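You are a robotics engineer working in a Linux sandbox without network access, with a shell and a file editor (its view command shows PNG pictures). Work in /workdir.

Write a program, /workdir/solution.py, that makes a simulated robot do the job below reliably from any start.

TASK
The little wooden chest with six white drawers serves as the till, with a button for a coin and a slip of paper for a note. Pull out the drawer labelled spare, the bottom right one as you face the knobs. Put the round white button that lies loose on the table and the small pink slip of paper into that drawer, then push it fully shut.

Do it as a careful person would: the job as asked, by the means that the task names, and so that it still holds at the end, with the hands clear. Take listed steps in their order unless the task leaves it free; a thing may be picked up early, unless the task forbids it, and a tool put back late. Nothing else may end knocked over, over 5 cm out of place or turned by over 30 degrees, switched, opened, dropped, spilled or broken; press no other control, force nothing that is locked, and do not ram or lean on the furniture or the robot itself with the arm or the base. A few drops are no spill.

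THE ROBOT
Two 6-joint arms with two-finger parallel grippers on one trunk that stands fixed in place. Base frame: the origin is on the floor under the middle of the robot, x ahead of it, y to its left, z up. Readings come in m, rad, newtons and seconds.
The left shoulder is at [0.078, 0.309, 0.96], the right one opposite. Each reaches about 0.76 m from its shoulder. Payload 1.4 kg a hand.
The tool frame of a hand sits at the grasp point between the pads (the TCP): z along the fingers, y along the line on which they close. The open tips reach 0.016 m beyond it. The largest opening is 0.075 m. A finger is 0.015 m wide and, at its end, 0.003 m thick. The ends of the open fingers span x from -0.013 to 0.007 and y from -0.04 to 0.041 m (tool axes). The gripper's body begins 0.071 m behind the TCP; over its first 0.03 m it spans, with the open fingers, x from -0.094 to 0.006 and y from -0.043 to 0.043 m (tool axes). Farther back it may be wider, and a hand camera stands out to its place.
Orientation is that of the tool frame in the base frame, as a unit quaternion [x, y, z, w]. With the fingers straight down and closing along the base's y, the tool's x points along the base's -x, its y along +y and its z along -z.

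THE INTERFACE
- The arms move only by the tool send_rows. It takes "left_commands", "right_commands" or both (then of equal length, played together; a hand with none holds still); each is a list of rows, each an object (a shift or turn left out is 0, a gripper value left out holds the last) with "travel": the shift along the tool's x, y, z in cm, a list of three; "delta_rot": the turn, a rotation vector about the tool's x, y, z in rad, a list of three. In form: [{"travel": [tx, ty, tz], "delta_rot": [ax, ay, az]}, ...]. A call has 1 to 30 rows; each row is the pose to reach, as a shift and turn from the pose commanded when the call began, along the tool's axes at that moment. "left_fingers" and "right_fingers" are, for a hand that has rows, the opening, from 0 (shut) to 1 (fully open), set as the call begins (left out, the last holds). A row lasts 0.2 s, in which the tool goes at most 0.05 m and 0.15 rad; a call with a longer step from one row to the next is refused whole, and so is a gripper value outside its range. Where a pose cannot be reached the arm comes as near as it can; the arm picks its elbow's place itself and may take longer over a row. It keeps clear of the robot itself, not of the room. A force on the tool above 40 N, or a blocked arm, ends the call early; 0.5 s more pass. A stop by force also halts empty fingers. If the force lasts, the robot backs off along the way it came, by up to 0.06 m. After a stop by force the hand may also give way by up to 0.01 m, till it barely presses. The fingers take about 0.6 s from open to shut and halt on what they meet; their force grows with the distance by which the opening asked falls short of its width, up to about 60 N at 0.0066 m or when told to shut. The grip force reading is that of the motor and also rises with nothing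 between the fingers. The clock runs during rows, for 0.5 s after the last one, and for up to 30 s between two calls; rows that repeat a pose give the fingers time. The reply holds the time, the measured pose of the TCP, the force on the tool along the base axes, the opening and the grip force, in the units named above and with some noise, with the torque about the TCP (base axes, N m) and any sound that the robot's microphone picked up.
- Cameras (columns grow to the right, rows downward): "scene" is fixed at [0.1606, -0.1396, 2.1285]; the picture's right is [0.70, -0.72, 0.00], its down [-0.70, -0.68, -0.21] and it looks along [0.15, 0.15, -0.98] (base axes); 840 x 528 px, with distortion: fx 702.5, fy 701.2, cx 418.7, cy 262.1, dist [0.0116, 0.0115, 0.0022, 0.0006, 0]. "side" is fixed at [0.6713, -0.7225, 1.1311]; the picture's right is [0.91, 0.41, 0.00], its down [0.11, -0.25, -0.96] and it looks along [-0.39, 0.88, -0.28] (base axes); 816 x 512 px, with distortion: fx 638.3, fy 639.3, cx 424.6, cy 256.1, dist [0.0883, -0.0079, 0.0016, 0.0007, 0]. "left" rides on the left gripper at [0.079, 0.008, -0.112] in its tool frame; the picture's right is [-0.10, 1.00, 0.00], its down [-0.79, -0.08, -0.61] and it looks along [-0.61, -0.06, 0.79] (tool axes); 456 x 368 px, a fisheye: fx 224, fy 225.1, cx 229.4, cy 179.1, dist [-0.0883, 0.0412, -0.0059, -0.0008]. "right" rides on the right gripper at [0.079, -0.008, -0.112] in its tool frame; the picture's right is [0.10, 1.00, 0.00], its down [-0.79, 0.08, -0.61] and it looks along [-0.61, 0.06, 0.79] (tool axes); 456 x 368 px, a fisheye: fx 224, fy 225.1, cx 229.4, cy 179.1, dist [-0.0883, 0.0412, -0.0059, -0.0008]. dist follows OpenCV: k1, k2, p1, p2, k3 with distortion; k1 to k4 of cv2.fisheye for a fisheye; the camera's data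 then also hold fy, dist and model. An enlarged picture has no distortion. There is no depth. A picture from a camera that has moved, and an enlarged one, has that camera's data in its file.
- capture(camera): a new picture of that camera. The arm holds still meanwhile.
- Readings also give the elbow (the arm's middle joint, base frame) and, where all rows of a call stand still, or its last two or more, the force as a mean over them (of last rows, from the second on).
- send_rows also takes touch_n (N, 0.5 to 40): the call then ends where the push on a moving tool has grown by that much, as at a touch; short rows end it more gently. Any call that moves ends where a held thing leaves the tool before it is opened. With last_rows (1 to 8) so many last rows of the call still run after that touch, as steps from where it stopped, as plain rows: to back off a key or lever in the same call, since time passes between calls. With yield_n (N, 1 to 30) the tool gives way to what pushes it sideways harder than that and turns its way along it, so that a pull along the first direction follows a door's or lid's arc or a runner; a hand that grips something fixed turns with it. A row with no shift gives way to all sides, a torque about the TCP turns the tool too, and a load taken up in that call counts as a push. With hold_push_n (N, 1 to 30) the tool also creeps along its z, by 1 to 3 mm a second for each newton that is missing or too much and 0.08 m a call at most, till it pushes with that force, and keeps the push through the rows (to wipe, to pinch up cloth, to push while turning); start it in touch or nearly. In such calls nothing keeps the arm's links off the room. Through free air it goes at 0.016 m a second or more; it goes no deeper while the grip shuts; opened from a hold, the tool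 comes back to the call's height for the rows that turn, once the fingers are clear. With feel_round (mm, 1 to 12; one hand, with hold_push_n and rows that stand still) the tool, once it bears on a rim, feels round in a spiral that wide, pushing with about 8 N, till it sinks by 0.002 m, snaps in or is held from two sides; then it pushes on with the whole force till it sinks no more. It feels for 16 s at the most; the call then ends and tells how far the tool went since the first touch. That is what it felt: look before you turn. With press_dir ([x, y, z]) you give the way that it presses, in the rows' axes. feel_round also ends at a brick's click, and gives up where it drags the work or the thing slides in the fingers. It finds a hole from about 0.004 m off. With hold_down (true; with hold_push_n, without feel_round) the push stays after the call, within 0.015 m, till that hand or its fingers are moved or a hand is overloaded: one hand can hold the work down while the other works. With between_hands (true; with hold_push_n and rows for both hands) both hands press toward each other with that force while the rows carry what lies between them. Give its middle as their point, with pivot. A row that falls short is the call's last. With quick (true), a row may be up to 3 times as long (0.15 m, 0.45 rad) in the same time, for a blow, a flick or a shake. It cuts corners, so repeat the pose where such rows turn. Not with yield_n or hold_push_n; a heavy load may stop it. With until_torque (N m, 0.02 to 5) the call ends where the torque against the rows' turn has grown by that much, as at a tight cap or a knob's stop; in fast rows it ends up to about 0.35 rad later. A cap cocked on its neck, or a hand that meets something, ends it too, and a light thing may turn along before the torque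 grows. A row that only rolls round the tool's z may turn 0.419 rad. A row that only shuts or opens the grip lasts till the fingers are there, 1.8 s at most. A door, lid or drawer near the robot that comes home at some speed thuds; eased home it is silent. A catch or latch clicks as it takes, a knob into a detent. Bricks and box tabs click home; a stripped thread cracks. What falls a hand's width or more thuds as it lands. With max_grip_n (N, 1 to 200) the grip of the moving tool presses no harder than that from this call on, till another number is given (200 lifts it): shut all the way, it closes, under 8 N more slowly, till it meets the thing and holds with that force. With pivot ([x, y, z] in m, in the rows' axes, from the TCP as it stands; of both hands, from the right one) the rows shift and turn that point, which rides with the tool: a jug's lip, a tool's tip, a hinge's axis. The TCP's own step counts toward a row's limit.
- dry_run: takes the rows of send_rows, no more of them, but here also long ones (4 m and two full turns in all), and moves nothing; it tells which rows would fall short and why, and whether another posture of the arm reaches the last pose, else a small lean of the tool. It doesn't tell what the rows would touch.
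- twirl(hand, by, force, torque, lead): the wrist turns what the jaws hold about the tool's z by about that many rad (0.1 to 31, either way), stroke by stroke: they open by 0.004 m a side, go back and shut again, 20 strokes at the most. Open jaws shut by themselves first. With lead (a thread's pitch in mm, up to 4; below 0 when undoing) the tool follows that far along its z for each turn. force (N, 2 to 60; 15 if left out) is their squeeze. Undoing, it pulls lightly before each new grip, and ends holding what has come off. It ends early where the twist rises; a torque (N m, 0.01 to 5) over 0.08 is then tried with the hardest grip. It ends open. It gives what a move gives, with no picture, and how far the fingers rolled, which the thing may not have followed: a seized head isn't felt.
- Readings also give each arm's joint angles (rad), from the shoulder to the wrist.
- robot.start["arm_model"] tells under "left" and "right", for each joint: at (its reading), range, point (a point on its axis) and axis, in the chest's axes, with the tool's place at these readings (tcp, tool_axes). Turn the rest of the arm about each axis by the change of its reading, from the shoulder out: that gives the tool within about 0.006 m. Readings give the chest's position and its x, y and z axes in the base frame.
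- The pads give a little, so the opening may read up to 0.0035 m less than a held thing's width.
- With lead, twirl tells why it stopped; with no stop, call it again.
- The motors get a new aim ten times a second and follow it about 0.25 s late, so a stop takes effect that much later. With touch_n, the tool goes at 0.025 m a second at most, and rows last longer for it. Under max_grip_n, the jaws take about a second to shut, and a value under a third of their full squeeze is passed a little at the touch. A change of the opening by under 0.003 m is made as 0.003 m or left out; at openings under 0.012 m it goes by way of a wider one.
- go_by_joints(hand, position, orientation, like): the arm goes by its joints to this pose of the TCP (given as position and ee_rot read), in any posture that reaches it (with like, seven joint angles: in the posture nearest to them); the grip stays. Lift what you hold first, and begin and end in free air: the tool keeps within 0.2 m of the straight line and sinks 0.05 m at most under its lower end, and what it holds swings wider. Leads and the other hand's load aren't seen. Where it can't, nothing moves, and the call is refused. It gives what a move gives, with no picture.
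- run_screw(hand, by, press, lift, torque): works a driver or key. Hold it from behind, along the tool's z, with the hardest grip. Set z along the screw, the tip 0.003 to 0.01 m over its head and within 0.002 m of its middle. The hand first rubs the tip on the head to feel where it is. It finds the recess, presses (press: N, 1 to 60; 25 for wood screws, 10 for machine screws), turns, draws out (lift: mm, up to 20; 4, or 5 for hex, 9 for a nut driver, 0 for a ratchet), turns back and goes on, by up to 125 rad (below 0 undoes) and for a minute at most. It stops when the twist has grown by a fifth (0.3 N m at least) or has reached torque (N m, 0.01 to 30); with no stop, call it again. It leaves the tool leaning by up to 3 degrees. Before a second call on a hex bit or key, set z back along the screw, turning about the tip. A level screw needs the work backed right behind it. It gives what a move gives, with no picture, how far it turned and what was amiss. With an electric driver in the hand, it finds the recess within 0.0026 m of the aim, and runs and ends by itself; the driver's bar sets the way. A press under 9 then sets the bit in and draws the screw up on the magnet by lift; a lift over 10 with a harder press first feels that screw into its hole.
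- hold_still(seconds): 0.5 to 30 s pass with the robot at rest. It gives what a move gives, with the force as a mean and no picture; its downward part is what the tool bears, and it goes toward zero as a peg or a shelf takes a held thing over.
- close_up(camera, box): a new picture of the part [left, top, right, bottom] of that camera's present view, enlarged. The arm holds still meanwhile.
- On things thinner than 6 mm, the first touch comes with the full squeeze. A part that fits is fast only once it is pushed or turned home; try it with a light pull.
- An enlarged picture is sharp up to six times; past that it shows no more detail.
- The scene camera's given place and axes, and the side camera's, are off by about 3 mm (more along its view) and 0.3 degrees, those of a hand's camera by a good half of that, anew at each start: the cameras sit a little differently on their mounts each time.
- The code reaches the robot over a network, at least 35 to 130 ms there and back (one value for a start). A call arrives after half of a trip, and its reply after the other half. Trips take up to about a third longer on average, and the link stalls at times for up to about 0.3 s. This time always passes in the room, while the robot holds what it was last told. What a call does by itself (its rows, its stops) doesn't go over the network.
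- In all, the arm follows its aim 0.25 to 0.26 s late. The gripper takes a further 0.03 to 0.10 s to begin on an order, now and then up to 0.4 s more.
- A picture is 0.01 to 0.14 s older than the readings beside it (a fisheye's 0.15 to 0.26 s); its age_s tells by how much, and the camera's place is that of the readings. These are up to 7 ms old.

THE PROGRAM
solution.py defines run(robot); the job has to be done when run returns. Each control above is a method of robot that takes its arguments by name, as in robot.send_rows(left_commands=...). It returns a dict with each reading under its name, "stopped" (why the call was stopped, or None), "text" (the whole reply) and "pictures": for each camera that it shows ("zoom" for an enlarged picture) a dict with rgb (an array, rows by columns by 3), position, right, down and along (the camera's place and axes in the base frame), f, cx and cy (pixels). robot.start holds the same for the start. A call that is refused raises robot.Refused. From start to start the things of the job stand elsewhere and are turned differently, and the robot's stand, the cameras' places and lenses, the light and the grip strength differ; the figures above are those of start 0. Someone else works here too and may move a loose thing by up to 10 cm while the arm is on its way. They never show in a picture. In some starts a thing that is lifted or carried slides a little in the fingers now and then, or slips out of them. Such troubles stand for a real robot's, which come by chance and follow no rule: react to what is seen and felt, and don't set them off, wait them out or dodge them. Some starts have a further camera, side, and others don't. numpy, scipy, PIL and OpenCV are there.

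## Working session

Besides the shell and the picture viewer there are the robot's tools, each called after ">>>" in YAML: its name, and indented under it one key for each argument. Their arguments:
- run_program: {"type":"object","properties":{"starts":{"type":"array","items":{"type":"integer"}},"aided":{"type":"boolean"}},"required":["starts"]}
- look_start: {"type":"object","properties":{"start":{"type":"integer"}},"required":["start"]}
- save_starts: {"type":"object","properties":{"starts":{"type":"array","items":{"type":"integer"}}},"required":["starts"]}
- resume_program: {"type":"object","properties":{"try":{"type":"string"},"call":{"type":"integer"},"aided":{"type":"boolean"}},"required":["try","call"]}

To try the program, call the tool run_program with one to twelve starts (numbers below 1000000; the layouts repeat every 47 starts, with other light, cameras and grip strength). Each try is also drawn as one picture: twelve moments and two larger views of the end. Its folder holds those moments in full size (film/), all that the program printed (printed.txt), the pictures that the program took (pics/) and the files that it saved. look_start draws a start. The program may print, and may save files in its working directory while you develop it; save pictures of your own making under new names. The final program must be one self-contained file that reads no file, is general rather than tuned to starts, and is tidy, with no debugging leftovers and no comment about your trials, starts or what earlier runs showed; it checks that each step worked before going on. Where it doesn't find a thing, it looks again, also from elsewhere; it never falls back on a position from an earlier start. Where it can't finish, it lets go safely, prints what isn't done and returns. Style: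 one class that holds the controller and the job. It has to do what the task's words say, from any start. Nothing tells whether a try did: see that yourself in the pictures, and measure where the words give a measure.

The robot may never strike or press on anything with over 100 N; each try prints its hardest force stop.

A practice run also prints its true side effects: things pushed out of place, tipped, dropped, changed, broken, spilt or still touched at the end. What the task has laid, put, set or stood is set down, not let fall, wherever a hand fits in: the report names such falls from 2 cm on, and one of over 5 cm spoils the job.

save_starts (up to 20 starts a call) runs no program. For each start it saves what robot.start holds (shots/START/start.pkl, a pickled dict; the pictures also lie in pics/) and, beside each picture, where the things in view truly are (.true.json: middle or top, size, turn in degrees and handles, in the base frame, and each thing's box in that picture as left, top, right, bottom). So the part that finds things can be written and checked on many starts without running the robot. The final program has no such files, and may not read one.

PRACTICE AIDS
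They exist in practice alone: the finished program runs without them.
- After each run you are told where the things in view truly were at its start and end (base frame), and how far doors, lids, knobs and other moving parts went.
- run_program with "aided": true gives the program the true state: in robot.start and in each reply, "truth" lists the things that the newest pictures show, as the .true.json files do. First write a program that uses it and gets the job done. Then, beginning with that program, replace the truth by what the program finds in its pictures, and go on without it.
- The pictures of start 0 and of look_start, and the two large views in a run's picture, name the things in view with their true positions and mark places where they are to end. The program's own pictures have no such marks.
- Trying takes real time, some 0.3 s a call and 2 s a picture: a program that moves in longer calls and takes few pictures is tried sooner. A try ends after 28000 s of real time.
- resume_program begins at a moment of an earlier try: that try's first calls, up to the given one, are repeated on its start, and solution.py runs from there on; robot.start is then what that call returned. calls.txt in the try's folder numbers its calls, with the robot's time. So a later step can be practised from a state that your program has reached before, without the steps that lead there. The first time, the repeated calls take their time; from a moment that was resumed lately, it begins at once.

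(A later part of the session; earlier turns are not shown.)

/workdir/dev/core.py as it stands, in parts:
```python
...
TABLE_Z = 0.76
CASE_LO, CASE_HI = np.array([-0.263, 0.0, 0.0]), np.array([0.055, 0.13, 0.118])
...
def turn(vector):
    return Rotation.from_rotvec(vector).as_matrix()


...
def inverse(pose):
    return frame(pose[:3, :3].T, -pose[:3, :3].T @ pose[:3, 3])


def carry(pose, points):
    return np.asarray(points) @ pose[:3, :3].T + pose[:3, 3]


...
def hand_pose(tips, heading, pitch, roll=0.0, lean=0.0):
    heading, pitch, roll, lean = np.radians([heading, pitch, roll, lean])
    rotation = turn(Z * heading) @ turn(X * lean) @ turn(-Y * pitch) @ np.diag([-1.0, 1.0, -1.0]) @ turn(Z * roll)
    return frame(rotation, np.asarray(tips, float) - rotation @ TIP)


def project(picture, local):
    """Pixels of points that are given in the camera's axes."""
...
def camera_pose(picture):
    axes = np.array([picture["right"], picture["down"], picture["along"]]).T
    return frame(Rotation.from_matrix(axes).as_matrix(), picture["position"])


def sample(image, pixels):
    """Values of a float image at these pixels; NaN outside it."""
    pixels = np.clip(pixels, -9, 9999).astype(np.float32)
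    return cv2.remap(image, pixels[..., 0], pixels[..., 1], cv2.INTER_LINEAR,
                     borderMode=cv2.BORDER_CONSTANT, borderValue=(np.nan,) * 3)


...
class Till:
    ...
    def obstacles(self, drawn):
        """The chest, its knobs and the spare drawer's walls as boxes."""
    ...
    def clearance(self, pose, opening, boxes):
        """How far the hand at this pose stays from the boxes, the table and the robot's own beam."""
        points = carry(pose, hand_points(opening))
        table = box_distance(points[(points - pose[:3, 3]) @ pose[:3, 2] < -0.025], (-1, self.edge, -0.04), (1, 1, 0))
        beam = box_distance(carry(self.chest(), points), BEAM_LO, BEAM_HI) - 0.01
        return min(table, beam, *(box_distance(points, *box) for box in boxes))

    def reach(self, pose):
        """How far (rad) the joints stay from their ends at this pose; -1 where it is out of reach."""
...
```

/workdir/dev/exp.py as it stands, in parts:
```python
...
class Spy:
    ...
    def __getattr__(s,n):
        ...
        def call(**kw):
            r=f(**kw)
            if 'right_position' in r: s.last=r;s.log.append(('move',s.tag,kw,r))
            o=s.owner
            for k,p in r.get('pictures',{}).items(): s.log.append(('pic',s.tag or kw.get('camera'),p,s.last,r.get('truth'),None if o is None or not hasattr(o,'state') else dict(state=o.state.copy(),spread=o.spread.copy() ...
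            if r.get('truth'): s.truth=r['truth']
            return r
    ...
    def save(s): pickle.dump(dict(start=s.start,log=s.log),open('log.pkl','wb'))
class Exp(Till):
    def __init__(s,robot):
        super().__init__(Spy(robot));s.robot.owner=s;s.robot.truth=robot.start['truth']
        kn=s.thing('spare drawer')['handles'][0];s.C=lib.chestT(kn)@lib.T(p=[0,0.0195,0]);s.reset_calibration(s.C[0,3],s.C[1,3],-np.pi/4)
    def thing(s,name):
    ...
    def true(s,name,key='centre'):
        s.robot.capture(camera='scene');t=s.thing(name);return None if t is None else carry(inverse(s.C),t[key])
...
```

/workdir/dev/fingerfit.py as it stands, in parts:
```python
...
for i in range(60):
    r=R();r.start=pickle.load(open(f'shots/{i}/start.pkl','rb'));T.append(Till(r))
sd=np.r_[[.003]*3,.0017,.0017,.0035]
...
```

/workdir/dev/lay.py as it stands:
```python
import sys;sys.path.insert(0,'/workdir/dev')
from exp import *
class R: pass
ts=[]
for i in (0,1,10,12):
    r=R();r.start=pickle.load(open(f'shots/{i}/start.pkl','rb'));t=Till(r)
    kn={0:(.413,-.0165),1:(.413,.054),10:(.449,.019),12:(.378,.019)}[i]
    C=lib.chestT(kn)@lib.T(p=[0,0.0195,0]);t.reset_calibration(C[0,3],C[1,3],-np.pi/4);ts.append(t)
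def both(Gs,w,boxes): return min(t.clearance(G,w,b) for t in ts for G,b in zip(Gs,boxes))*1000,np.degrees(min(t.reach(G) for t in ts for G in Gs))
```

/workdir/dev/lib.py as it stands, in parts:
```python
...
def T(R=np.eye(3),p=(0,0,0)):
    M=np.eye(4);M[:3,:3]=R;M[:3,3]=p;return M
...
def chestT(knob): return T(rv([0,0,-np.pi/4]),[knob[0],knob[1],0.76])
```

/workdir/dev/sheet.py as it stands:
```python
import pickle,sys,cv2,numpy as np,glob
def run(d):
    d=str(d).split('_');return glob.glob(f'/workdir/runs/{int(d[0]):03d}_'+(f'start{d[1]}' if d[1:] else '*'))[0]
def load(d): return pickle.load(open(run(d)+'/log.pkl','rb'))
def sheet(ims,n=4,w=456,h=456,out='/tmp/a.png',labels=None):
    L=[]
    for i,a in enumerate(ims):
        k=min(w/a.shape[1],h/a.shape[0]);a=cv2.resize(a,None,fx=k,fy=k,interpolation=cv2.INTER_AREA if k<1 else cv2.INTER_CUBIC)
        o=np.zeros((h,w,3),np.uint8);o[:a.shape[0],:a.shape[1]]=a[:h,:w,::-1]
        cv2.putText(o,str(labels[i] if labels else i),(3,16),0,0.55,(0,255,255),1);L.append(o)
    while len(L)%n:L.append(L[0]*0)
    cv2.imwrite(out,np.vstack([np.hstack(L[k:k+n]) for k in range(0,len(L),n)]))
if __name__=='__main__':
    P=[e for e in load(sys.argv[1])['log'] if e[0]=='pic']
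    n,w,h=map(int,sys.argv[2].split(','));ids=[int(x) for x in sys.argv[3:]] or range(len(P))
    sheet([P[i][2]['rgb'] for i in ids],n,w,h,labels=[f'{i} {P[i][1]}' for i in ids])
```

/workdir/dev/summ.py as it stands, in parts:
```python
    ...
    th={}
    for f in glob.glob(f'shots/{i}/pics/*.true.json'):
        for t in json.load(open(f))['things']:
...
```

```bash
cd /workdir
cat > /tmp/q.py <<'E'
import sys;sys.path.insert(0,'/workdir/dev')
from lay import *
import itertools
t=ts[0]
for drawn in (.075,.082,.09):
  B=t.obstacles(drawn)
  for name,w,z,rolls in(('button',.03,.012,(0,90,-90)),('slip',.008,.025,(90,0,-90))):
    for roll in rolls:
      res=[]
      for h,p,x,y in itertools.product(range(30,211,15),(0,10,20,30,40),(-.02,-.01,0,.01,.02),np.arange(-.07,-.025,.006)):
        G=hand_pose((x,y,z),h,p,roll);res.append((t.clearance(G,w,B),h,p,x,y))
      res.sort(reverse=True);out=[];seen=set()
      for c,h,p,x,y in res[:600]:
        if (h,p) in seen: continue
        seen.add((h,p));r=np.degrees(min(u.reach(hand_pose((x,y,z),h,p,roll)) for u in ts))
        if r>8: out.append(f'{c*1000:.0f}mm h{h} p{p} {x*1000:.0f},{y*1000:.0f} r{r:.0f}')
        if len(out)==5:break
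      print(drawn,name,roll,' | '.join(out))
E
python /tmp/q.py
```

```text
0.075 button 0 1mm h90 p40 0,-28 r50 | 1mm h180 p20 -20,-70 r20 | 0mm h165 p20 -20,-70 r36 | 0mm h180 p0 -20,-70 r30 | -0mm h180 p10 -20,-70 r25
0.075 button 90 0mm h90 p40 20,-40 r36 | 0mm h90 p20 20,-70 r37 | 0mm h90 p10 20,-70 r37 | 0mm h90 p0 20,-70 r33 | -0mm h90 p30 20,-70 r37
0.075 button -90 -0mm h90 p40 -20,-40 r30 | -0mm h90 p20 -20,-70 r30 | -0mm h90 p10 -20,-70 r30 | -0mm h90 p0 -20,-70 r30 | -0mm h90 p30 10,-70 r26
0.075 slip 90 7mm h90 p10 0,-46 r34 | 5mm h105 p20 -10,-40 r48 | 5mm h90 p20 0,-40 r34 | 5mm h90 p30 -10,-28 r32 | 5mm h90 p0 10,-58 r29
0.075 slip 0 5mm h90 p30 -20,-46 r58 | 5mm h180 p0 20,-58 r25 | 4mm h90 p40 -20,-34 r49 | 4mm h180 p30 10,-52 r11 | 4mm h180 p10 20,-58 r20
0.075 slip -90 7mm h90 p10 20,-46 r24 | 5mm h90 p20 20,-40 r24 | 5mm h75 p20 10,-40 r42 | 5mm h90 p30 20,-28 r24 | 4mm h90 p0 20,-58 r25
0.082 button 0 3mm h90 p40 0,-34 r49 | 2mm h90 p30 0,-52 r56 | -0mm h105 p40 -10,-34 r50 | -0mm h75 p40 10,-34 r50 | -1mm h165 p10 -10,-70 r37
0.082 button 90 0mm h90 p30 -10,-28 r32 | 0mm h90 p40 20,-34 r36 | 0mm h90 p0 20,-52 r29 | -0mm h90 p10 20,-34 r36 | -1mm h105 p40 10,-70 r38
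0.082 button -90 0mm h90 p30 20,-28 r24 | -0mm h90 p40 -20,-34 r30 | -1mm h75 p40 20,-70 r34 | -1mm h90 p10 20,-58 r24 | -1mm h90 p20 20,-52 r24
0.082 slip 90 9mm h90 p20 -10,-40 r32 | 8mm h90 p10 0,-52 r34 | 8mm h105 p20 -10,-40 r48 | 7mm h90 p30 -10,-28 r32 | 6mm h75 p20 -10,-34 r16
0.082 slip 0 8mm h90 p40 10,-40 r48 | 7mm h180 p20 10,-58 r16 | 7mm h180 p10 20,-58 r20 | 7mm h180 p30 10,-58 r11 | 6mm h90 p30 20,-52 r57
0.082 slip -90 9mm h90 p20 20,-40 r24 | 8mm h90 p10 20,-52 r24 | 7mm h90 p30 20,-28 r24 | 5mm h90 p0 20,-64 r24 | 5mm h75 p20 20,-46 r41
0.09 button 0 5mm h90 p40 0,-34 r49 | 4mm h90 p30 0,-52 r56 | 1mm h105 p40 -10,-40 r48 | 1mm h75 p40 10,-40 r48 | -0mm h120 p40 -10,-58 r47
0.09 button 90 2mm h90 p30 -20,-46 r31 | 1mm h90 p20 -10,-58 r33 | 0mm h90 p0 20,-52 r29 | -0mm h90 p10 20,-34 r36 | -0mm h75 p10 10,-34 r19
0.09 button -90 2mm h90 p30 20,-46 r24 | 1mm h90 p20 20,-58 r24 | -0mm h105 p10 -10,-34 r13 | -1mm h90 p40 -20,-40 r30 | -1mm h90 p10 20,-70 r24
0.09 slip 90 12mm h90 p10 -10,-52 r32 | 11mm h90 p20 -10,-40 r32 | 11mm h90 p0 0,-64 r31 | 10mm h105 p20 -20,-46 r47 | 9mm h75 p20 -20,-34 r15
0.09 slip 0 11mm h180 p0 20,-64 r24 | 10mm h180 p10 20,-64 r20 | 10mm h90 p40 10,-40 r48 | 9mm h180 p20 10,-64 r16 | 9mm h90 p30 10,-52 r57
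0.09 slip -90 12mm h90 p10 10,-52 r26 | 11mm h90 p20 10,-40 r26 | 11mm h90 p0 20,-64 r24 | 9mm h105 p10 20,-46 r8 | 9mm h75 p20 20,-46 r41
```

```bash
cd /workdir
cat > dev/chestfind.py <<'E'
import sys,time,json,glob;sys.path.insert(0,'/workdir/dev')
from exp import *
from sheet import sheet

def plan_view(picture, camera, points):
    return sample(picture["rgb"].astype(np.float32), project(picture, carry(inverse(camera), points)))

def box_scores(view, length, width, reach, piece, cap):
    def edges(view, length):
        step = np.nan_to_num(np.roll(view, -reach, 0) - np.roll(view, reach, 0))
        strength = np.minimum(np.linalg.norm(cv2.blur(step, (piece, 1)), axis=2), cap) / cap
        return cv2.blur(strength, (length - piece + 1, 1))
    along, across = edges(view, length), edges(view.transpose(1, 0, 2), width).T
    return np.array([np.roll(along, width // 2, 0), np.roll(along, -(width // 2), 0), np.roll(across, length // 2, 1), np.roll(across, -(length // 2), 1)])

def chest_candidates(picture):
    cell=.003
    size=CASE_HI-CASE_LO;n=200
    g=(np.arange(2*n)-n)*cell;u,v=np.meshgrid(g,g);mid=np.array([.42,0,TABLE_Z+size[2]])
    top=np.log(plan_view(picture,camera_pose(picture),np.stack([u,v,0*u],-1)+mid)+12)
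    out=[]
    for yaw in np.radians(np.arange(-180,0,1.5)):
        M=cv2.getRotationMatrix2D((n,n),np.degrees(yaw),1)
        view=cv2.warpAffine(top,M,(2*n,2*n),borderValue=(np.nan,)*3)
        s=box_scores(view,round(size[0]/cell),round(size[1]/cell),1,9,CAP)
        s=cv2.GaussianBlur(.3*(s[0]+s[1])+.2*(s[2]+s[3]),(0,0),.6)*(np.hypot(u,v)<.35)
        k=s.argmax();c=mid+turn(Z*yaw)@(u.flat[k],v.flat[k],0)
        o=c-turn(Z*yaw)@((CASE_LO+CASE_HI)/2);out.append((s.flat[k],o[0],o[1],yaw))
    return sorted(out,reverse=True)
if __name__=='__main__':
  CAP=float(sys.argv[2]);t0=time.time();M=[]
  for i in sorted(int(d.split('/')[-1]) for d in glob.glob('shots/*'))[int(sys.argv[3]):]:
    st=pickle.load(open(f'shots/{i}/start.pkl','rb'))
    if sys.argv[1] not in st['pictures']: continue
    th=[t for f in glob.glob(f'shots/{i}/pics/*.true.json') for t in json.load(open(f))['things'] if t['name']=='spare drawer']
    C=lib.chestT(th[0]['handles'][0])@lib.T(p=[0,0.0195,0])
    c=np.array(chest_candidates(st['pictures'][sys.argv[1]]));e=np.linalg.norm(c[:,1:3]-C[:2,3],axis=1);good=(e<.025)&(np.abs(c[:,3]+np.pi/4)<.07)
    far=(e>.05)|(np.abs(c[:,3]+np.pi/4)>.2)
    M.append(c[good,0].max()-c[far,0].max() if good.any() else -1)
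    if not good[0] or M[-1]<.08 or e[0]>.012: print(i,good[0],c[0].round(3),(1000*e[0]).round(),round(M[-1],2))
  print(len(M),np.percentile(M,[0,10,50]),time.time()-t0)
E
python dev/chestfind.py scene 0.3 0 > /tmp/o1 & python dev/chestfind.py scene 0.15 0 >/tmp/o2; wait; cat /tmp/o1 /tmp/o2
```

```text
0 True [ 0.875  0.426 -0.009 -0.785] 7.0 0.07
1 False [ 0.823  0.411  0.047 -0.681] 26.0 -1
2 True [ 0.789  0.431 -0.005 -0.785] 4.0 0.07
3 True [ 0.79   0.428 -0.011 -0.785] 9.0 0.01
4 True [ 0.811  0.42  -0.007 -0.785] 8.0 0.06
5 False [ 0.851  0.409 -0.102 -2.356] 101.0 -0.05
6 True [ 0.791  0.426 -0.001 -0.785] 3.0 0.05
8 True [ 0.812  0.426 -0.005 -0.785] 3.0 0.05
10 True [ 0.8    0.468  0.03  -0.759] 6.0 0.01
11 False [ 0.821  0.451  0.01  -0.707] 25.0 -1
12 True [ 0.797  0.38   0.029 -0.785] 13.0 0.03
14 False [ 0.835  0.439  0.013 -0.759] 31.0 -1
17 False [ 0.768  0.594 -0.051 -2.382] 174.0 -0.04
19 False [ 0.787  0.542  0.112 -2.356] 170.0 -0.01
20 False [ 0.812  0.399 -0.033 -0.785] 41.0 0.01
21 False [ 0.837  0.607  0.113 -2.33 ] 165.0 -0.01
23 True [ 0.82   0.428 -0.003 -0.785] 2.0 0.06
24 False [ 0.837  0.468 -0.027 -2.435] 48.0 -0.01
25 True [ 0.896  0.377  0.017 -0.759] 21.0 0.07
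26 True [ 0.909  0.407 -0.016 -0.785] 24.0 0.04
27 False [ 0.749  0.16  -0.118 -1.597] 339.0 -0.04
29 True [ 0.775  0.398  0.035 -0.759] 6.0 0.03
30 True [ 0.795  0.42  -0.003 -0.785] 7.0 0.04
33 True [ 0.855  0.418 -0.013 -0.759] 14.0 0.03
34 True [ 0.795  0.452  0.029 -0.785] 12.0 0.07
36 True [ 0.815  0.388  0.025 -0.785] 8.0 0.05
37 True [ 0.823  0.418 -0.001 -0.785] 9.0 0.04
38 True [ 0.801  0.39   0.04  -0.785] 7.0 0.02
39 False [ 0.858  0.61   0.023 -2.356] 185.0 -0.09
40 True [ 0.865  0.424 -0.007 -0.785] 5.0 0.04
42 False [ 0.773  0.551 -0.071 -2.382] 142.0 -0.01
43 False [ 0.793  0.604  0.132 -2.356] 172.0 -0.02
44 True [ 0.819  0.414 -0.009 -0.785] 14.0 0.07
45 True [ 0.85   0.424 -0.003 -0.785] 3.0 0.06
46 True [ 0.808  0.375  0.016 -0.785] 23.0 0.1
47 True [ 0.822  0.433 -0.011 -0.785] 10.0 0.0
48 True [ 0.82   0.414  0.054 -0.785] 19.0 0.14
49 True [ 0.77   0.422 -0.013 -0.785] 12.0 0.1
50 False [ 0.832  0.413 -0.024 -0.733] 26.0 0.04
51 False [ 0.833  0.583  0.11  -2.356] 192.0 -0.04
52 True [ 0.789  0.426 -0.001 -0.785] 2.0 0.01
53 False [ 0.761  0.169 -0.173 -1.571] 309.0 -0.07
54 True [ 0.9    0.415  0.054 -0.733] 18.0 0.11
55 True [ 0.803  0.431 -0.001 -0.785] 4.0 0.05
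57 True [ 0.778  0.45   0.027 -0.785] 14.0 0.0
58 False [ 0.73   0.671  0.05  -0.419] 209.0 -1
60 [-1.     -0.053   0.0449] 112.29292345046997
0 True [ 0.971  0.426 -0.009 -0.785] 7.0 0.05
1 False [ 0.917  0.411  0.047 -0.681] 26.0 0.03
3 True [ 0.937  0.428 -0.011 -0.785] 9.0 0.05
4 True [ 0.933  0.42  -0.007 -0.785] 8.0 0.03
5 False [ 0.93   0.409 -0.102 -2.356] 101.0 -0.03
6 True [ 0.916  0.428  0.001 -0.785] 5.0 0.03
7 True [ 0.959  0.431  0.067 -0.785] 4.0 0.07
8 True [ 0.95   0.428 -0.007 -0.785] 5.0 0.05
10 True [ 0.9    0.464  0.033 -0.838] 1.0 0.01
11 False [ 0.926  0.329 -0.077 -0.838] 173.0 -1
12 True [ 0.953  0.382  0.031 -0.785] 10.0 0.08
13 True [ 0.834  0.424 -0.011 -0.785] 8.0 0.05
14 False [ 0.921  0.439  0.009 -0.733] 34.0 0.01
17 False [ 0.882  0.594 -0.051 -2.382] 174.0 -0.03
19 True [ 0.922  0.401  0.037 -0.785] 10.0 0.02
20 False [ 0.936  0.402 -0.031 -0.759] 38.0 -1
21 True [ 0.972  0.46   0.029 -0.785] 5.0 0.05
23 True [ 0.961  0.428 -0.003 -0.785] 2.0 0.07
24 False [ 0.925  0.469 -0.029 -2.382] 50.0 -0.01
25 True [ 0.954  0.377  0.017 -0.759] 21.0 0.06
26 True [ 0.955  0.407 -0.016 -0.785] 24.0 0.02
27 False [ 0.873  0.16  -0.121 -1.597] 340.0 -1
29 True [ 0.916  0.398  0.035 -0.759] 6.0 0.02
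33 True [ 0.951  0.418 -0.013 -0.759] 14.0 0.03
37 True [ 0.957  0.407 -0.011 -0.785] 22.0 0.07
38 True [ 0.953  0.39   0.04  -0.785] 7.0 0.06
39 False [ 0.944  0.61   0.023 -2.356] 185.0 -0.02
40 True [ 0.969  0.424 -0.007 -0.785] 5.0 0.07
42 False [ 0.915  0.551 -0.071 -2.382] 142.0 -0.0
43 True [ 0.933  0.467  0.031 -0.785] 4.0 0.02
44 True [ 0.937  0.414 -0.009 -0.785] 14.0 0.04
45 True [ 0.963  0.424 -0.003 -0.785] 3.0 0.07
46 True [ 0.922  0.388  0.029 -0.785] 5.0 0.07
47 True [ 0.957  0.433 -0.011 -0.785] 10.0 0.03
49 True [ 0.9    0.42  -0.016 -0.785] 15.0 0.08
50 False [ 0.93   0.413 -0.024 -0.733] 26.0 0.02
51 True [ 0.96   0.433 -0.007 -0.785] 8.0 0.02
52 True [ 0.94   0.426 -0.001 -0.785] 2.0 0.05
53 False [ 0.897  0.169 -0.17  -1.571] 308.0 -1
54 False [ 0.963  0.418  0.054 -0.707] 16.0 0.08
55 False [ 0.923  0.335 -0.153 -0.812] 177.0 -0.01
58 False [ 0.858  0.619 -0.056 -0.367] 180.0 -1
60 [-1.     -0.0281  0.0541] 111.76502251625061
```

```bash
cd /workdir && cat > /tmp/q.py <<'E'
import sys;sys.path.insert(0,'/workdir/dev')
from chestfind import *
ims=[];ids=[0,1,5,11,14,17,20,24,27,39,53,58,42,51,55,3,25,46]
for i in ids:
    st=pickle.load(open(f'shots/{i}/start.pkl','rb'));p=st['pictures']['scene']
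    th=[t for f in glob.glob(f'shots/{i}/pics/*.true.json') for t in json.load(open(f))['things'] if t['name']=='spare drawer']
    C=lib.chestT(th[0]['handles'][0])@lib.T(p=[0,0.0195,0])
    u,v=np.meshgrid(np.arange(-.4,.25,.0015),np.arange(.3,-.2,-.0015))
    im=np.nan_to_num(plan_view(p,inverse(C)@camera_pose(p),np.stack([u,v,0*u+.118],-1)));im=(255*(im/255)**.7).astype(np.uint8)
    for x in(-.263,.055):
        for y in (0,.13): cv2.circle(im,(int((x+.4)/.0015),int((.3-y)/.0015)),2,(255,0,255),-1)
    ims.append(im)
sheet(ims,4,434,334,labels=ids)
E
python /tmp/q.py
```

```text
(no output)
```

View /tmp/a.png

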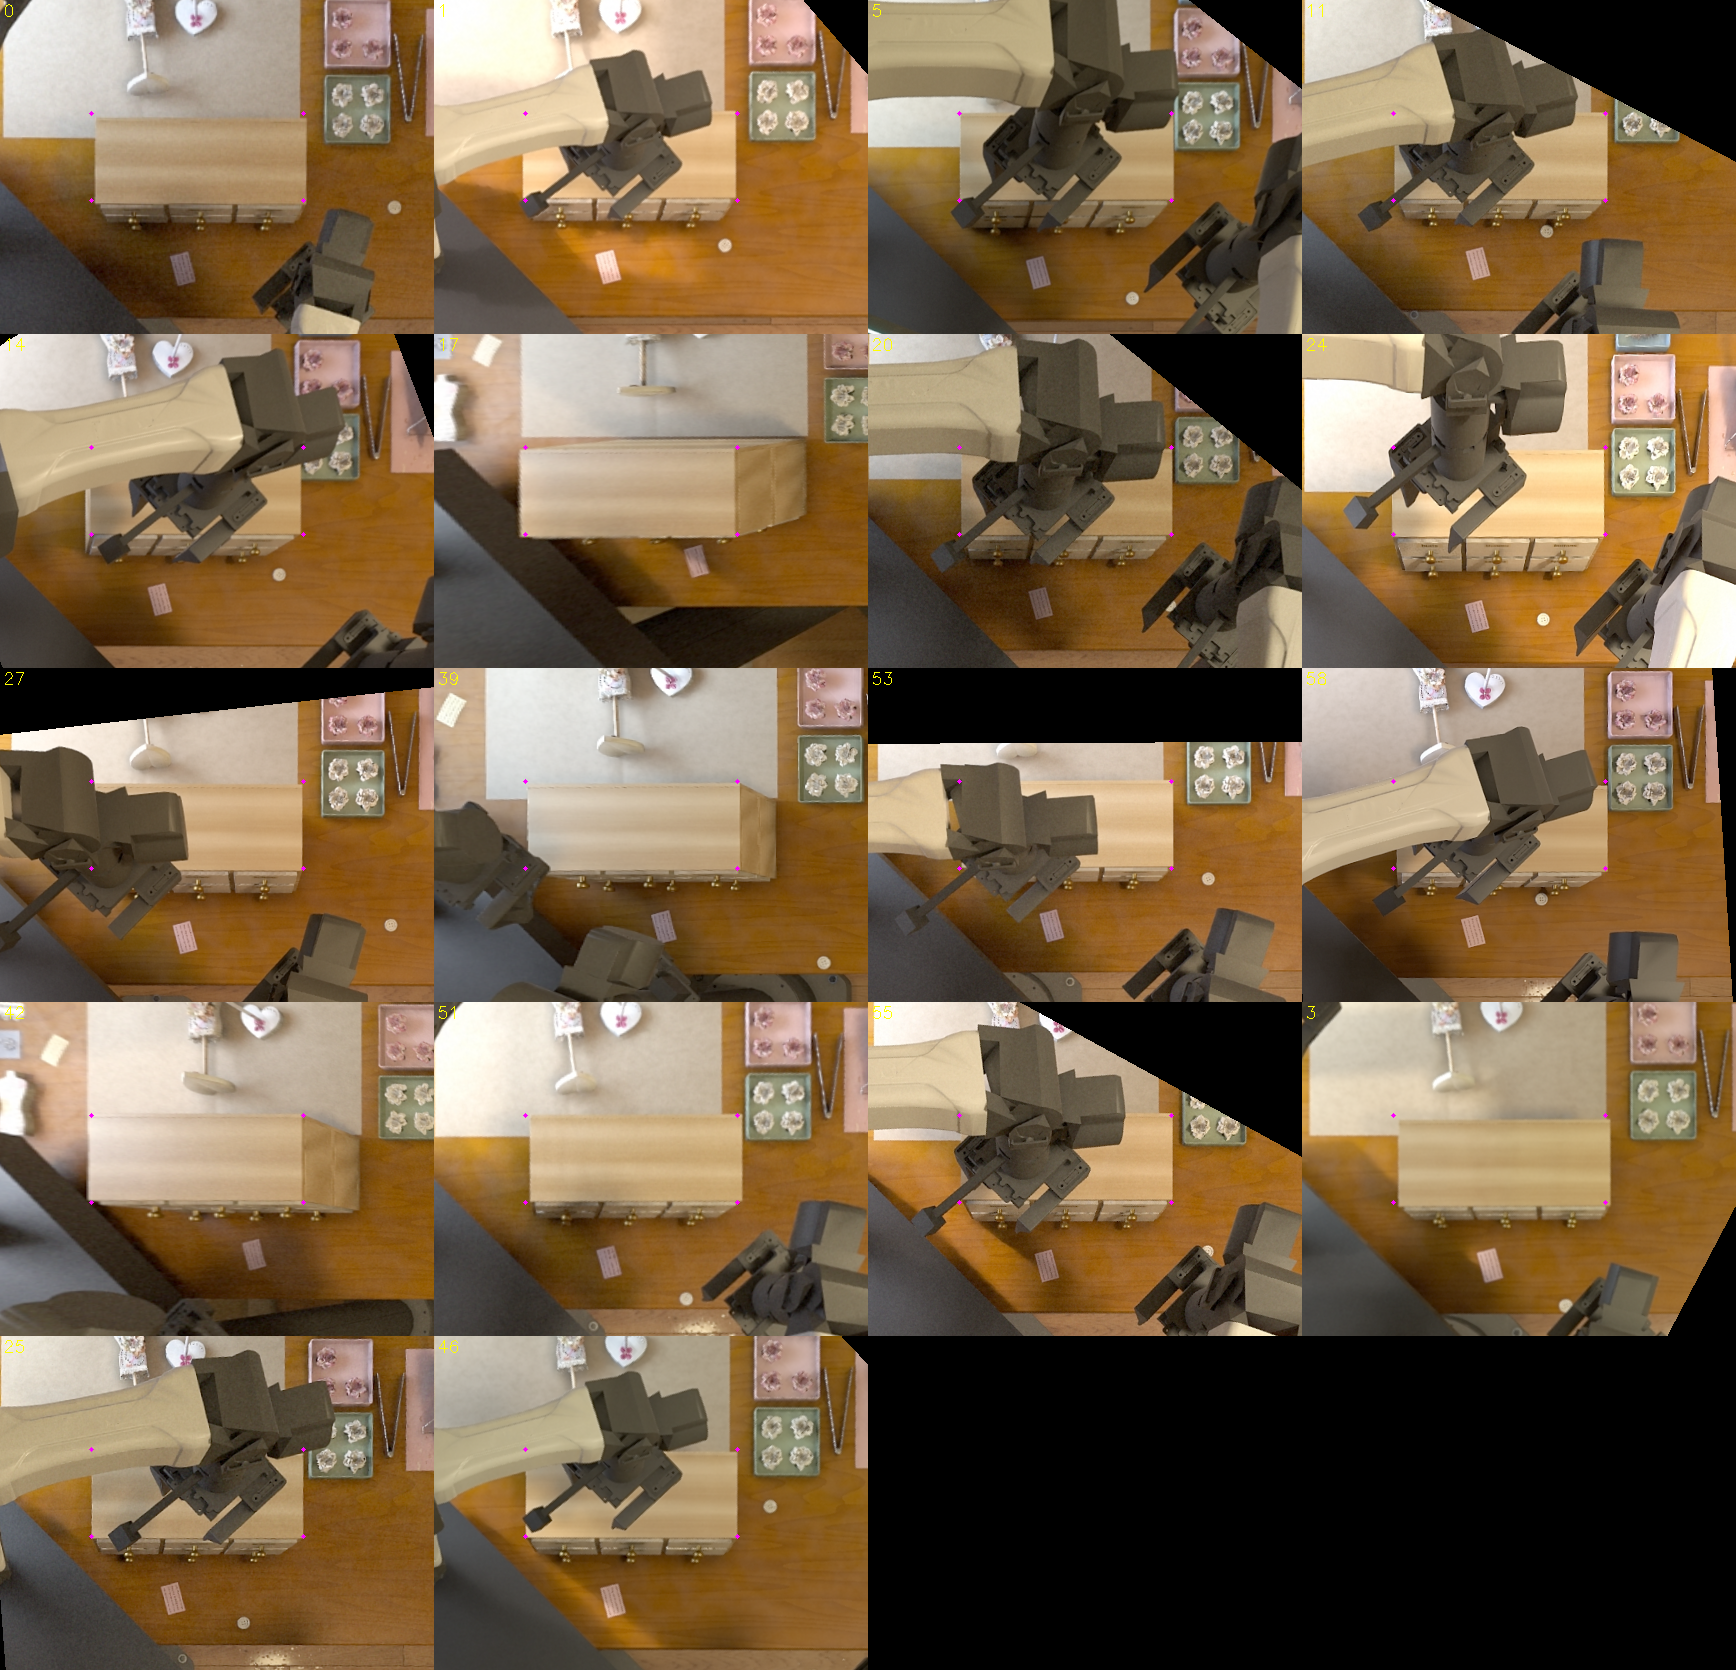

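```bash
cd /workdir && cat > /tmp/q.py <<'E'
import sys;sys.path.insert(0,'/workdir/dev')
from exp import *
L=[];Rr=[];S=[];B=[]
import json,glob
for i in range(60):
    st=pickle.load(open(f'shots/{i}/start.pkl','rb'));L.append(st['left_position']+st['left_ee_rot']);Rr.append(st['right_position']+st['right_ee_rot']);S.append(st['pictures']['scene']['position'])
    th=[t for f in glob.glob(f'shots/{i}/pics/*.true.json') for t in json.load(open(f))['things']]
    C=lib.chestT([t for t in th if t['name']=='spare drawer'][0]['handles'][0])@lib.T(p=[0,0.0195,0])
    b=[t for t in th if t['name']=='button' and t['centre'][2]<.77]
    if i<47: B.append(carry(inverse(C),b[0]['centre'])[:2] if b else (9,9))
for A in(L,Rr,S): print(np.percentile(A,[0,10,30,50,70,90,100],axis=0).T.round(2))
print(' '.join('%d:%.0f,%.0f'%(i,*(1000*np.array(b))) for i,b in enumerate(B)));np.save('dev/buttons.npy',B)
E
python /tmp/q.py
python - <<'E'
import re
s=open('/workdir/dev/chestfind.py').read()
s=s.replace("""    return np.array([np.roll(along, width // 2, 0), np.roll(along, -(width // 2), 0), np.roll(across, length // 2, 1), np.roll(across, -(length // 2), 1)])""",
"""    rough=np.linalg.norm(np.roll(view,1,1)-np.roll(view,-1,1),axis=2)+.5*np.linalg.norm(np.roll(view,1,0)-np.roll(view,-1,0),axis=2)
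    rough=cv2.blur(np.minimum(np.nan_to_num(rough,nan=1),.3)/.3,(length-8,width-8))
    return np.array([np.roll(along, width // 2, 0), np.roll(along, -(width // 2), 0), np.roll(across, length // 2, 1), np.roll(across, -(length // 2), 1),rough])""")
s=s.replace(".3*(s[0]+s[1])+.2*(s[2]+s[3]),",".3*(s[0]+s[1])+.2*(s[2]+s[3])-W*s[4],").replace("CAP=float(sys.argv[2])","CAP,W=eval(sys.argv[2])").replace("not in st['pictures']:","not in st['pictures'] or st['left_position'][1]<.3:").replace("M[-1]<.08 or e[0]>.012","M[-1]<.1 or e[0]>.015")
open('/workdir/dev/chestfind.py','w').write(s)
E
python dev/chestfind.py scene 0.3,1 0 > /tmp/o1 & python dev/chestfind.py scene 0.2,.7 0 >/tmp/o2; wait; cat /tmp/o1 /tmp/o2
```

```text
[[ 0.25  0.26  0.27  0.28  0.28  0.3   0.33]
 [ 0.09  0.1   0.15  0.43  0.44  0.45  0.47]
 [ 1.    1.    1.    1.    1.01  1.01  1.03]
 [-0.   -0.   -0.   -0.    0.    0.    0.  ]
 [ 1.    1.    1.    1.    1.    1.    1.  ]
 [-0.01 -0.    0.    0.    0.01  0.01  0.01]
 [-0.   -0.   -0.    0.    0.    0.    0.  ]]
[[ 0.23  0.28  0.29  0.3   0.31  0.31  0.33]
 [-0.3  -0.3  -0.23 -0.17 -0.15 -0.13 -0.1 ]
 [ 1.    1.    1.01  1.01  1.01  1.01  1.03]
 [-0.   -0.   -0.   -0.   -0.    0.    0.  ]
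 [ 1.    1.    1.    1.    1.    1.    1.  ]
 [-0.01 -0.    0.    0.    0.    0.    0.01]
 [-0.01 -0.01 -0.    0.    0.    0.    0.01]]
[[ 0.03  0.06  0.1   0.15  0.19  0.41  1.19]
 [-0.93 -0.35 -0.07 -0.04  0.02  0.08  0.14]
 [ 1.37  1.65  1.71  1.74  1.77  2.09  2.15]]
0:214,22 1:58,-45 2:214,-130 3:-8,-147 4:-2,-143 5:26,-125 6:134,-0 7:206,-118 8:141,-56 9:186,-50 10:168,-94 11:-17,-25 12:156,-111 13:226,-92 14:71,-37 15:141,-104 16:150,-114 17:209,-85 18:120,-109 19:233,-118 20:88,-84 21:95,75 22:120,-90 23:79,-49 24:-20,-86 25:-13,-123 26:98,61 27:218,-58 28:79,-93 29:174,60 30:139,-27 31:61,-59 32:69,-146 33:107,58 34:102,-45 35:245,-61 36:8,-133 37:93,60 38:226,-49 39:136,-141 40:33,-31 41:190,-49 42:211,-117 43:106,-111 44:112,-48 45:141,53 46:125,76
38 [0.1355 0.1893 0.2992] 119.61057734489441
38 [0.2222 0.2406 0.3005] 115.24210095405579
```

```bash
cd /workdir
cat > /tmp/q.py <<'E'
import sys;sys.path.insert(0,'/workdir/dev')
from lay import *
import itertools
print(np.degrees(ts[0].limits).T)
B=np.load('dev/buttons.npy');t=ts[0]
extra=[(.075,.06),(.07,.1),(.08,0),(-.1,-.03),(-.15,-.1),(.33,-.1),(.3,.05),(0,-.015)]
for i,b in [(i,B[i]) for i in (1,3,11,14,21,23,24,26,28,29,30,31,32,33,34,35,37,40,45,46)]+list(enumerate(extra,100)):
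  o=f'{i} {1000*b[0]:.0f},{1000*b[1]:.0f} '
  for drawn in (0,.093):
    X_=t.obstacles(drawn);res=[]
    for h,p in itertools.product(range(-90,270,10),(-30,-20,-10,0,10,20,30,40,50)):
        G=hand_pose((*b,.006*abs(np.sin(np.radians(p)))),h,p);res.append((min(t.clearance(G,.034,X_),.012)-.0001*abs(p-10)-.00001*abs(h-100),t.clearance(G,.034,X_),h,p,G))
    res.sort(key=lambda r:-r[0]);n=0
    for s,c,h,p,G in res[:300]:
        r=np.degrees(min(u.reach(G) for u in ts))
        if r>5:
            o+=f' {c*1000:.0f}mm h{h} p{p} r{r:.0f};';n+=1
            if n==2:break
    o+=' ||'
  print(o)
E
python /tmp/q.py
```

```text
[[-148.0002  -88.        2.0002  -88.        2.0002 -118.0001]
 [ 173.      118.0001  175.0002   88.      178.0002  118.0001]]
1 58,-45  17mm h100 p40 r48; 15mm h90 p40 r47; || 4mm h0 p-10 r19; 4mm h0 p-20 r8; ||
3 -8,-147  36mm h100 p10 r54; 40mm h90 p10 r54; || 12mm h90 p20 r43; 16mm h80 p20 r43; ||
11 -17,-25  1mm h80 p50 r41; 1mm h70 p50 r43; || -1mm h90 p50 r41; -2mm h100 p50 r41; ||
14 71,-37  12mm h-10 p0 r25; 16mm h0 p-10 r13; || 12mm h-10 p0 r25; 16mm h0 p-10 r13; ||
21 95,75  5mm h130 p50 r42; 1mm h120 p50 r50; || 5mm h130 p50 r42; 1mm h120 p50 r50; ||
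23 79,-49  18mm h0 p0 r26; 24mm h-10 p0 r28; || 18mm h0 p0 r26; 19mm h-10 p0 r28; ||
24 -20,-86  12mm h160 p10 r43; 17mm h180 p10 r25; || 0mm h180 p10 r25; 1mm h170 p20 r31; ||
26 98,61  7mm h130 p50 r44; 3mm h120 p50 r49; || 7mm h130 p50 r44; 3mm h120 p50 r49; ||
28 79,-93  21mm h60 p10 r48; 32mm h50 p10 r47; || 16mm h0 p10 r40; 16mm h-10 p10 r30; ||
29 174,60  40mm h80 p30 r20; 40mm h70 p30 r24; || 40mm h80 p30 r20; 40mm h70 p30 r24; ||
30 139,-27  27mm h100 p10 r22; 40mm h90 p10 r23; || 27mm h100 p10 r22; 40mm h90 p10 r23; ||
31 61,-59  12mm h10 p10 r36; 13mm h-10 p0 r31; || 7mm h0 p0 r30; 7mm h0 p-10 r23; ||
32 69,-146  45mm h100 p10 r56; 43mm h90 p10 r56; || 14mm h110 p10 r55; 16mm h120 p10 r54; ||
33 107,58  12mm h120 p50 r48; 12mm h130 p50 r43; || 12mm h120 p50 r48; 12mm h130 p50 r43; ||
34 102,-45  15mm h70 p10 r36; 17mm h60 p10 r36; || 13mm h70 p10 r36; 14mm h60 p10 r36; ||
35 245,-61  43mm h100 p20 r36; 43mm h90 p20 r40; || 43mm h100 p20 r36; 43mm h90 p20 r40; ||
37 93,60  6mm h140 p50 r20; 2mm h130 p50 r44; || 6mm h140 p50 r20; 2mm h130 p50 r44; ||
40 33,-31  11mm h110 p50 r44; 11mm h120 p50 r48; || 0mm h90 p50 r40; -1mm h100 p40 r51; ||
45 141,53  34mm h100 p30 r33; 40mm h90 p30 r40; || 34mm h100 p30 r33; 40mm h90 p30 r40; ||
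46 125,76  26mm h90 p30 r12; 18mm h80 p30 r23; || 26mm h90 p30 r12; 18mm h80 p30 r23; ||
100 75,60  -6mm h140 p50 r35; -12mm h130 p50 r45; || -6mm h140 p50 r35; -12mm h130 p50 r45; ||
101 70,100  -12mm h130 p50 r30; -17mm h120 p50 r49; || -12mm h130 p50 r30; -17mm h120 p50 r49; ||
102 80,0  16mm h-20 p-10 r9; 13mm h-30 p-10 r14; || 16mm h-20 p-10 r9; 13mm h-30 p-10 r14; ||
103 -100,-30  8mm h100 p50 r40; 6mm h90 p50 r41; || 6mm h90 p50 r41; 4mm h80 p50 r42; ||
104 -150,-100  17mm h130 p20 r60; 20mm h140 p20 r61; || 17mm h130 p20 r60; 20mm h140 p20 r61; ||
105 330,-100  43mm h90 p20 r19; 43mm h80 p20 r29; || 43mm h90 p20 r19; 43mm h80 p20 r29; ||
106 300,50  12mm h90 p50 r35; 12mm h80 p50 r46; || 12mm h90 p50 r35; 12mm h80 p50 r46; ||
107 0,-15  4mm h90 p50 r43; -3mm h100 p50 r44; || -1mm h90 p50 r43; -3mm h100 p50 r44; ||
```

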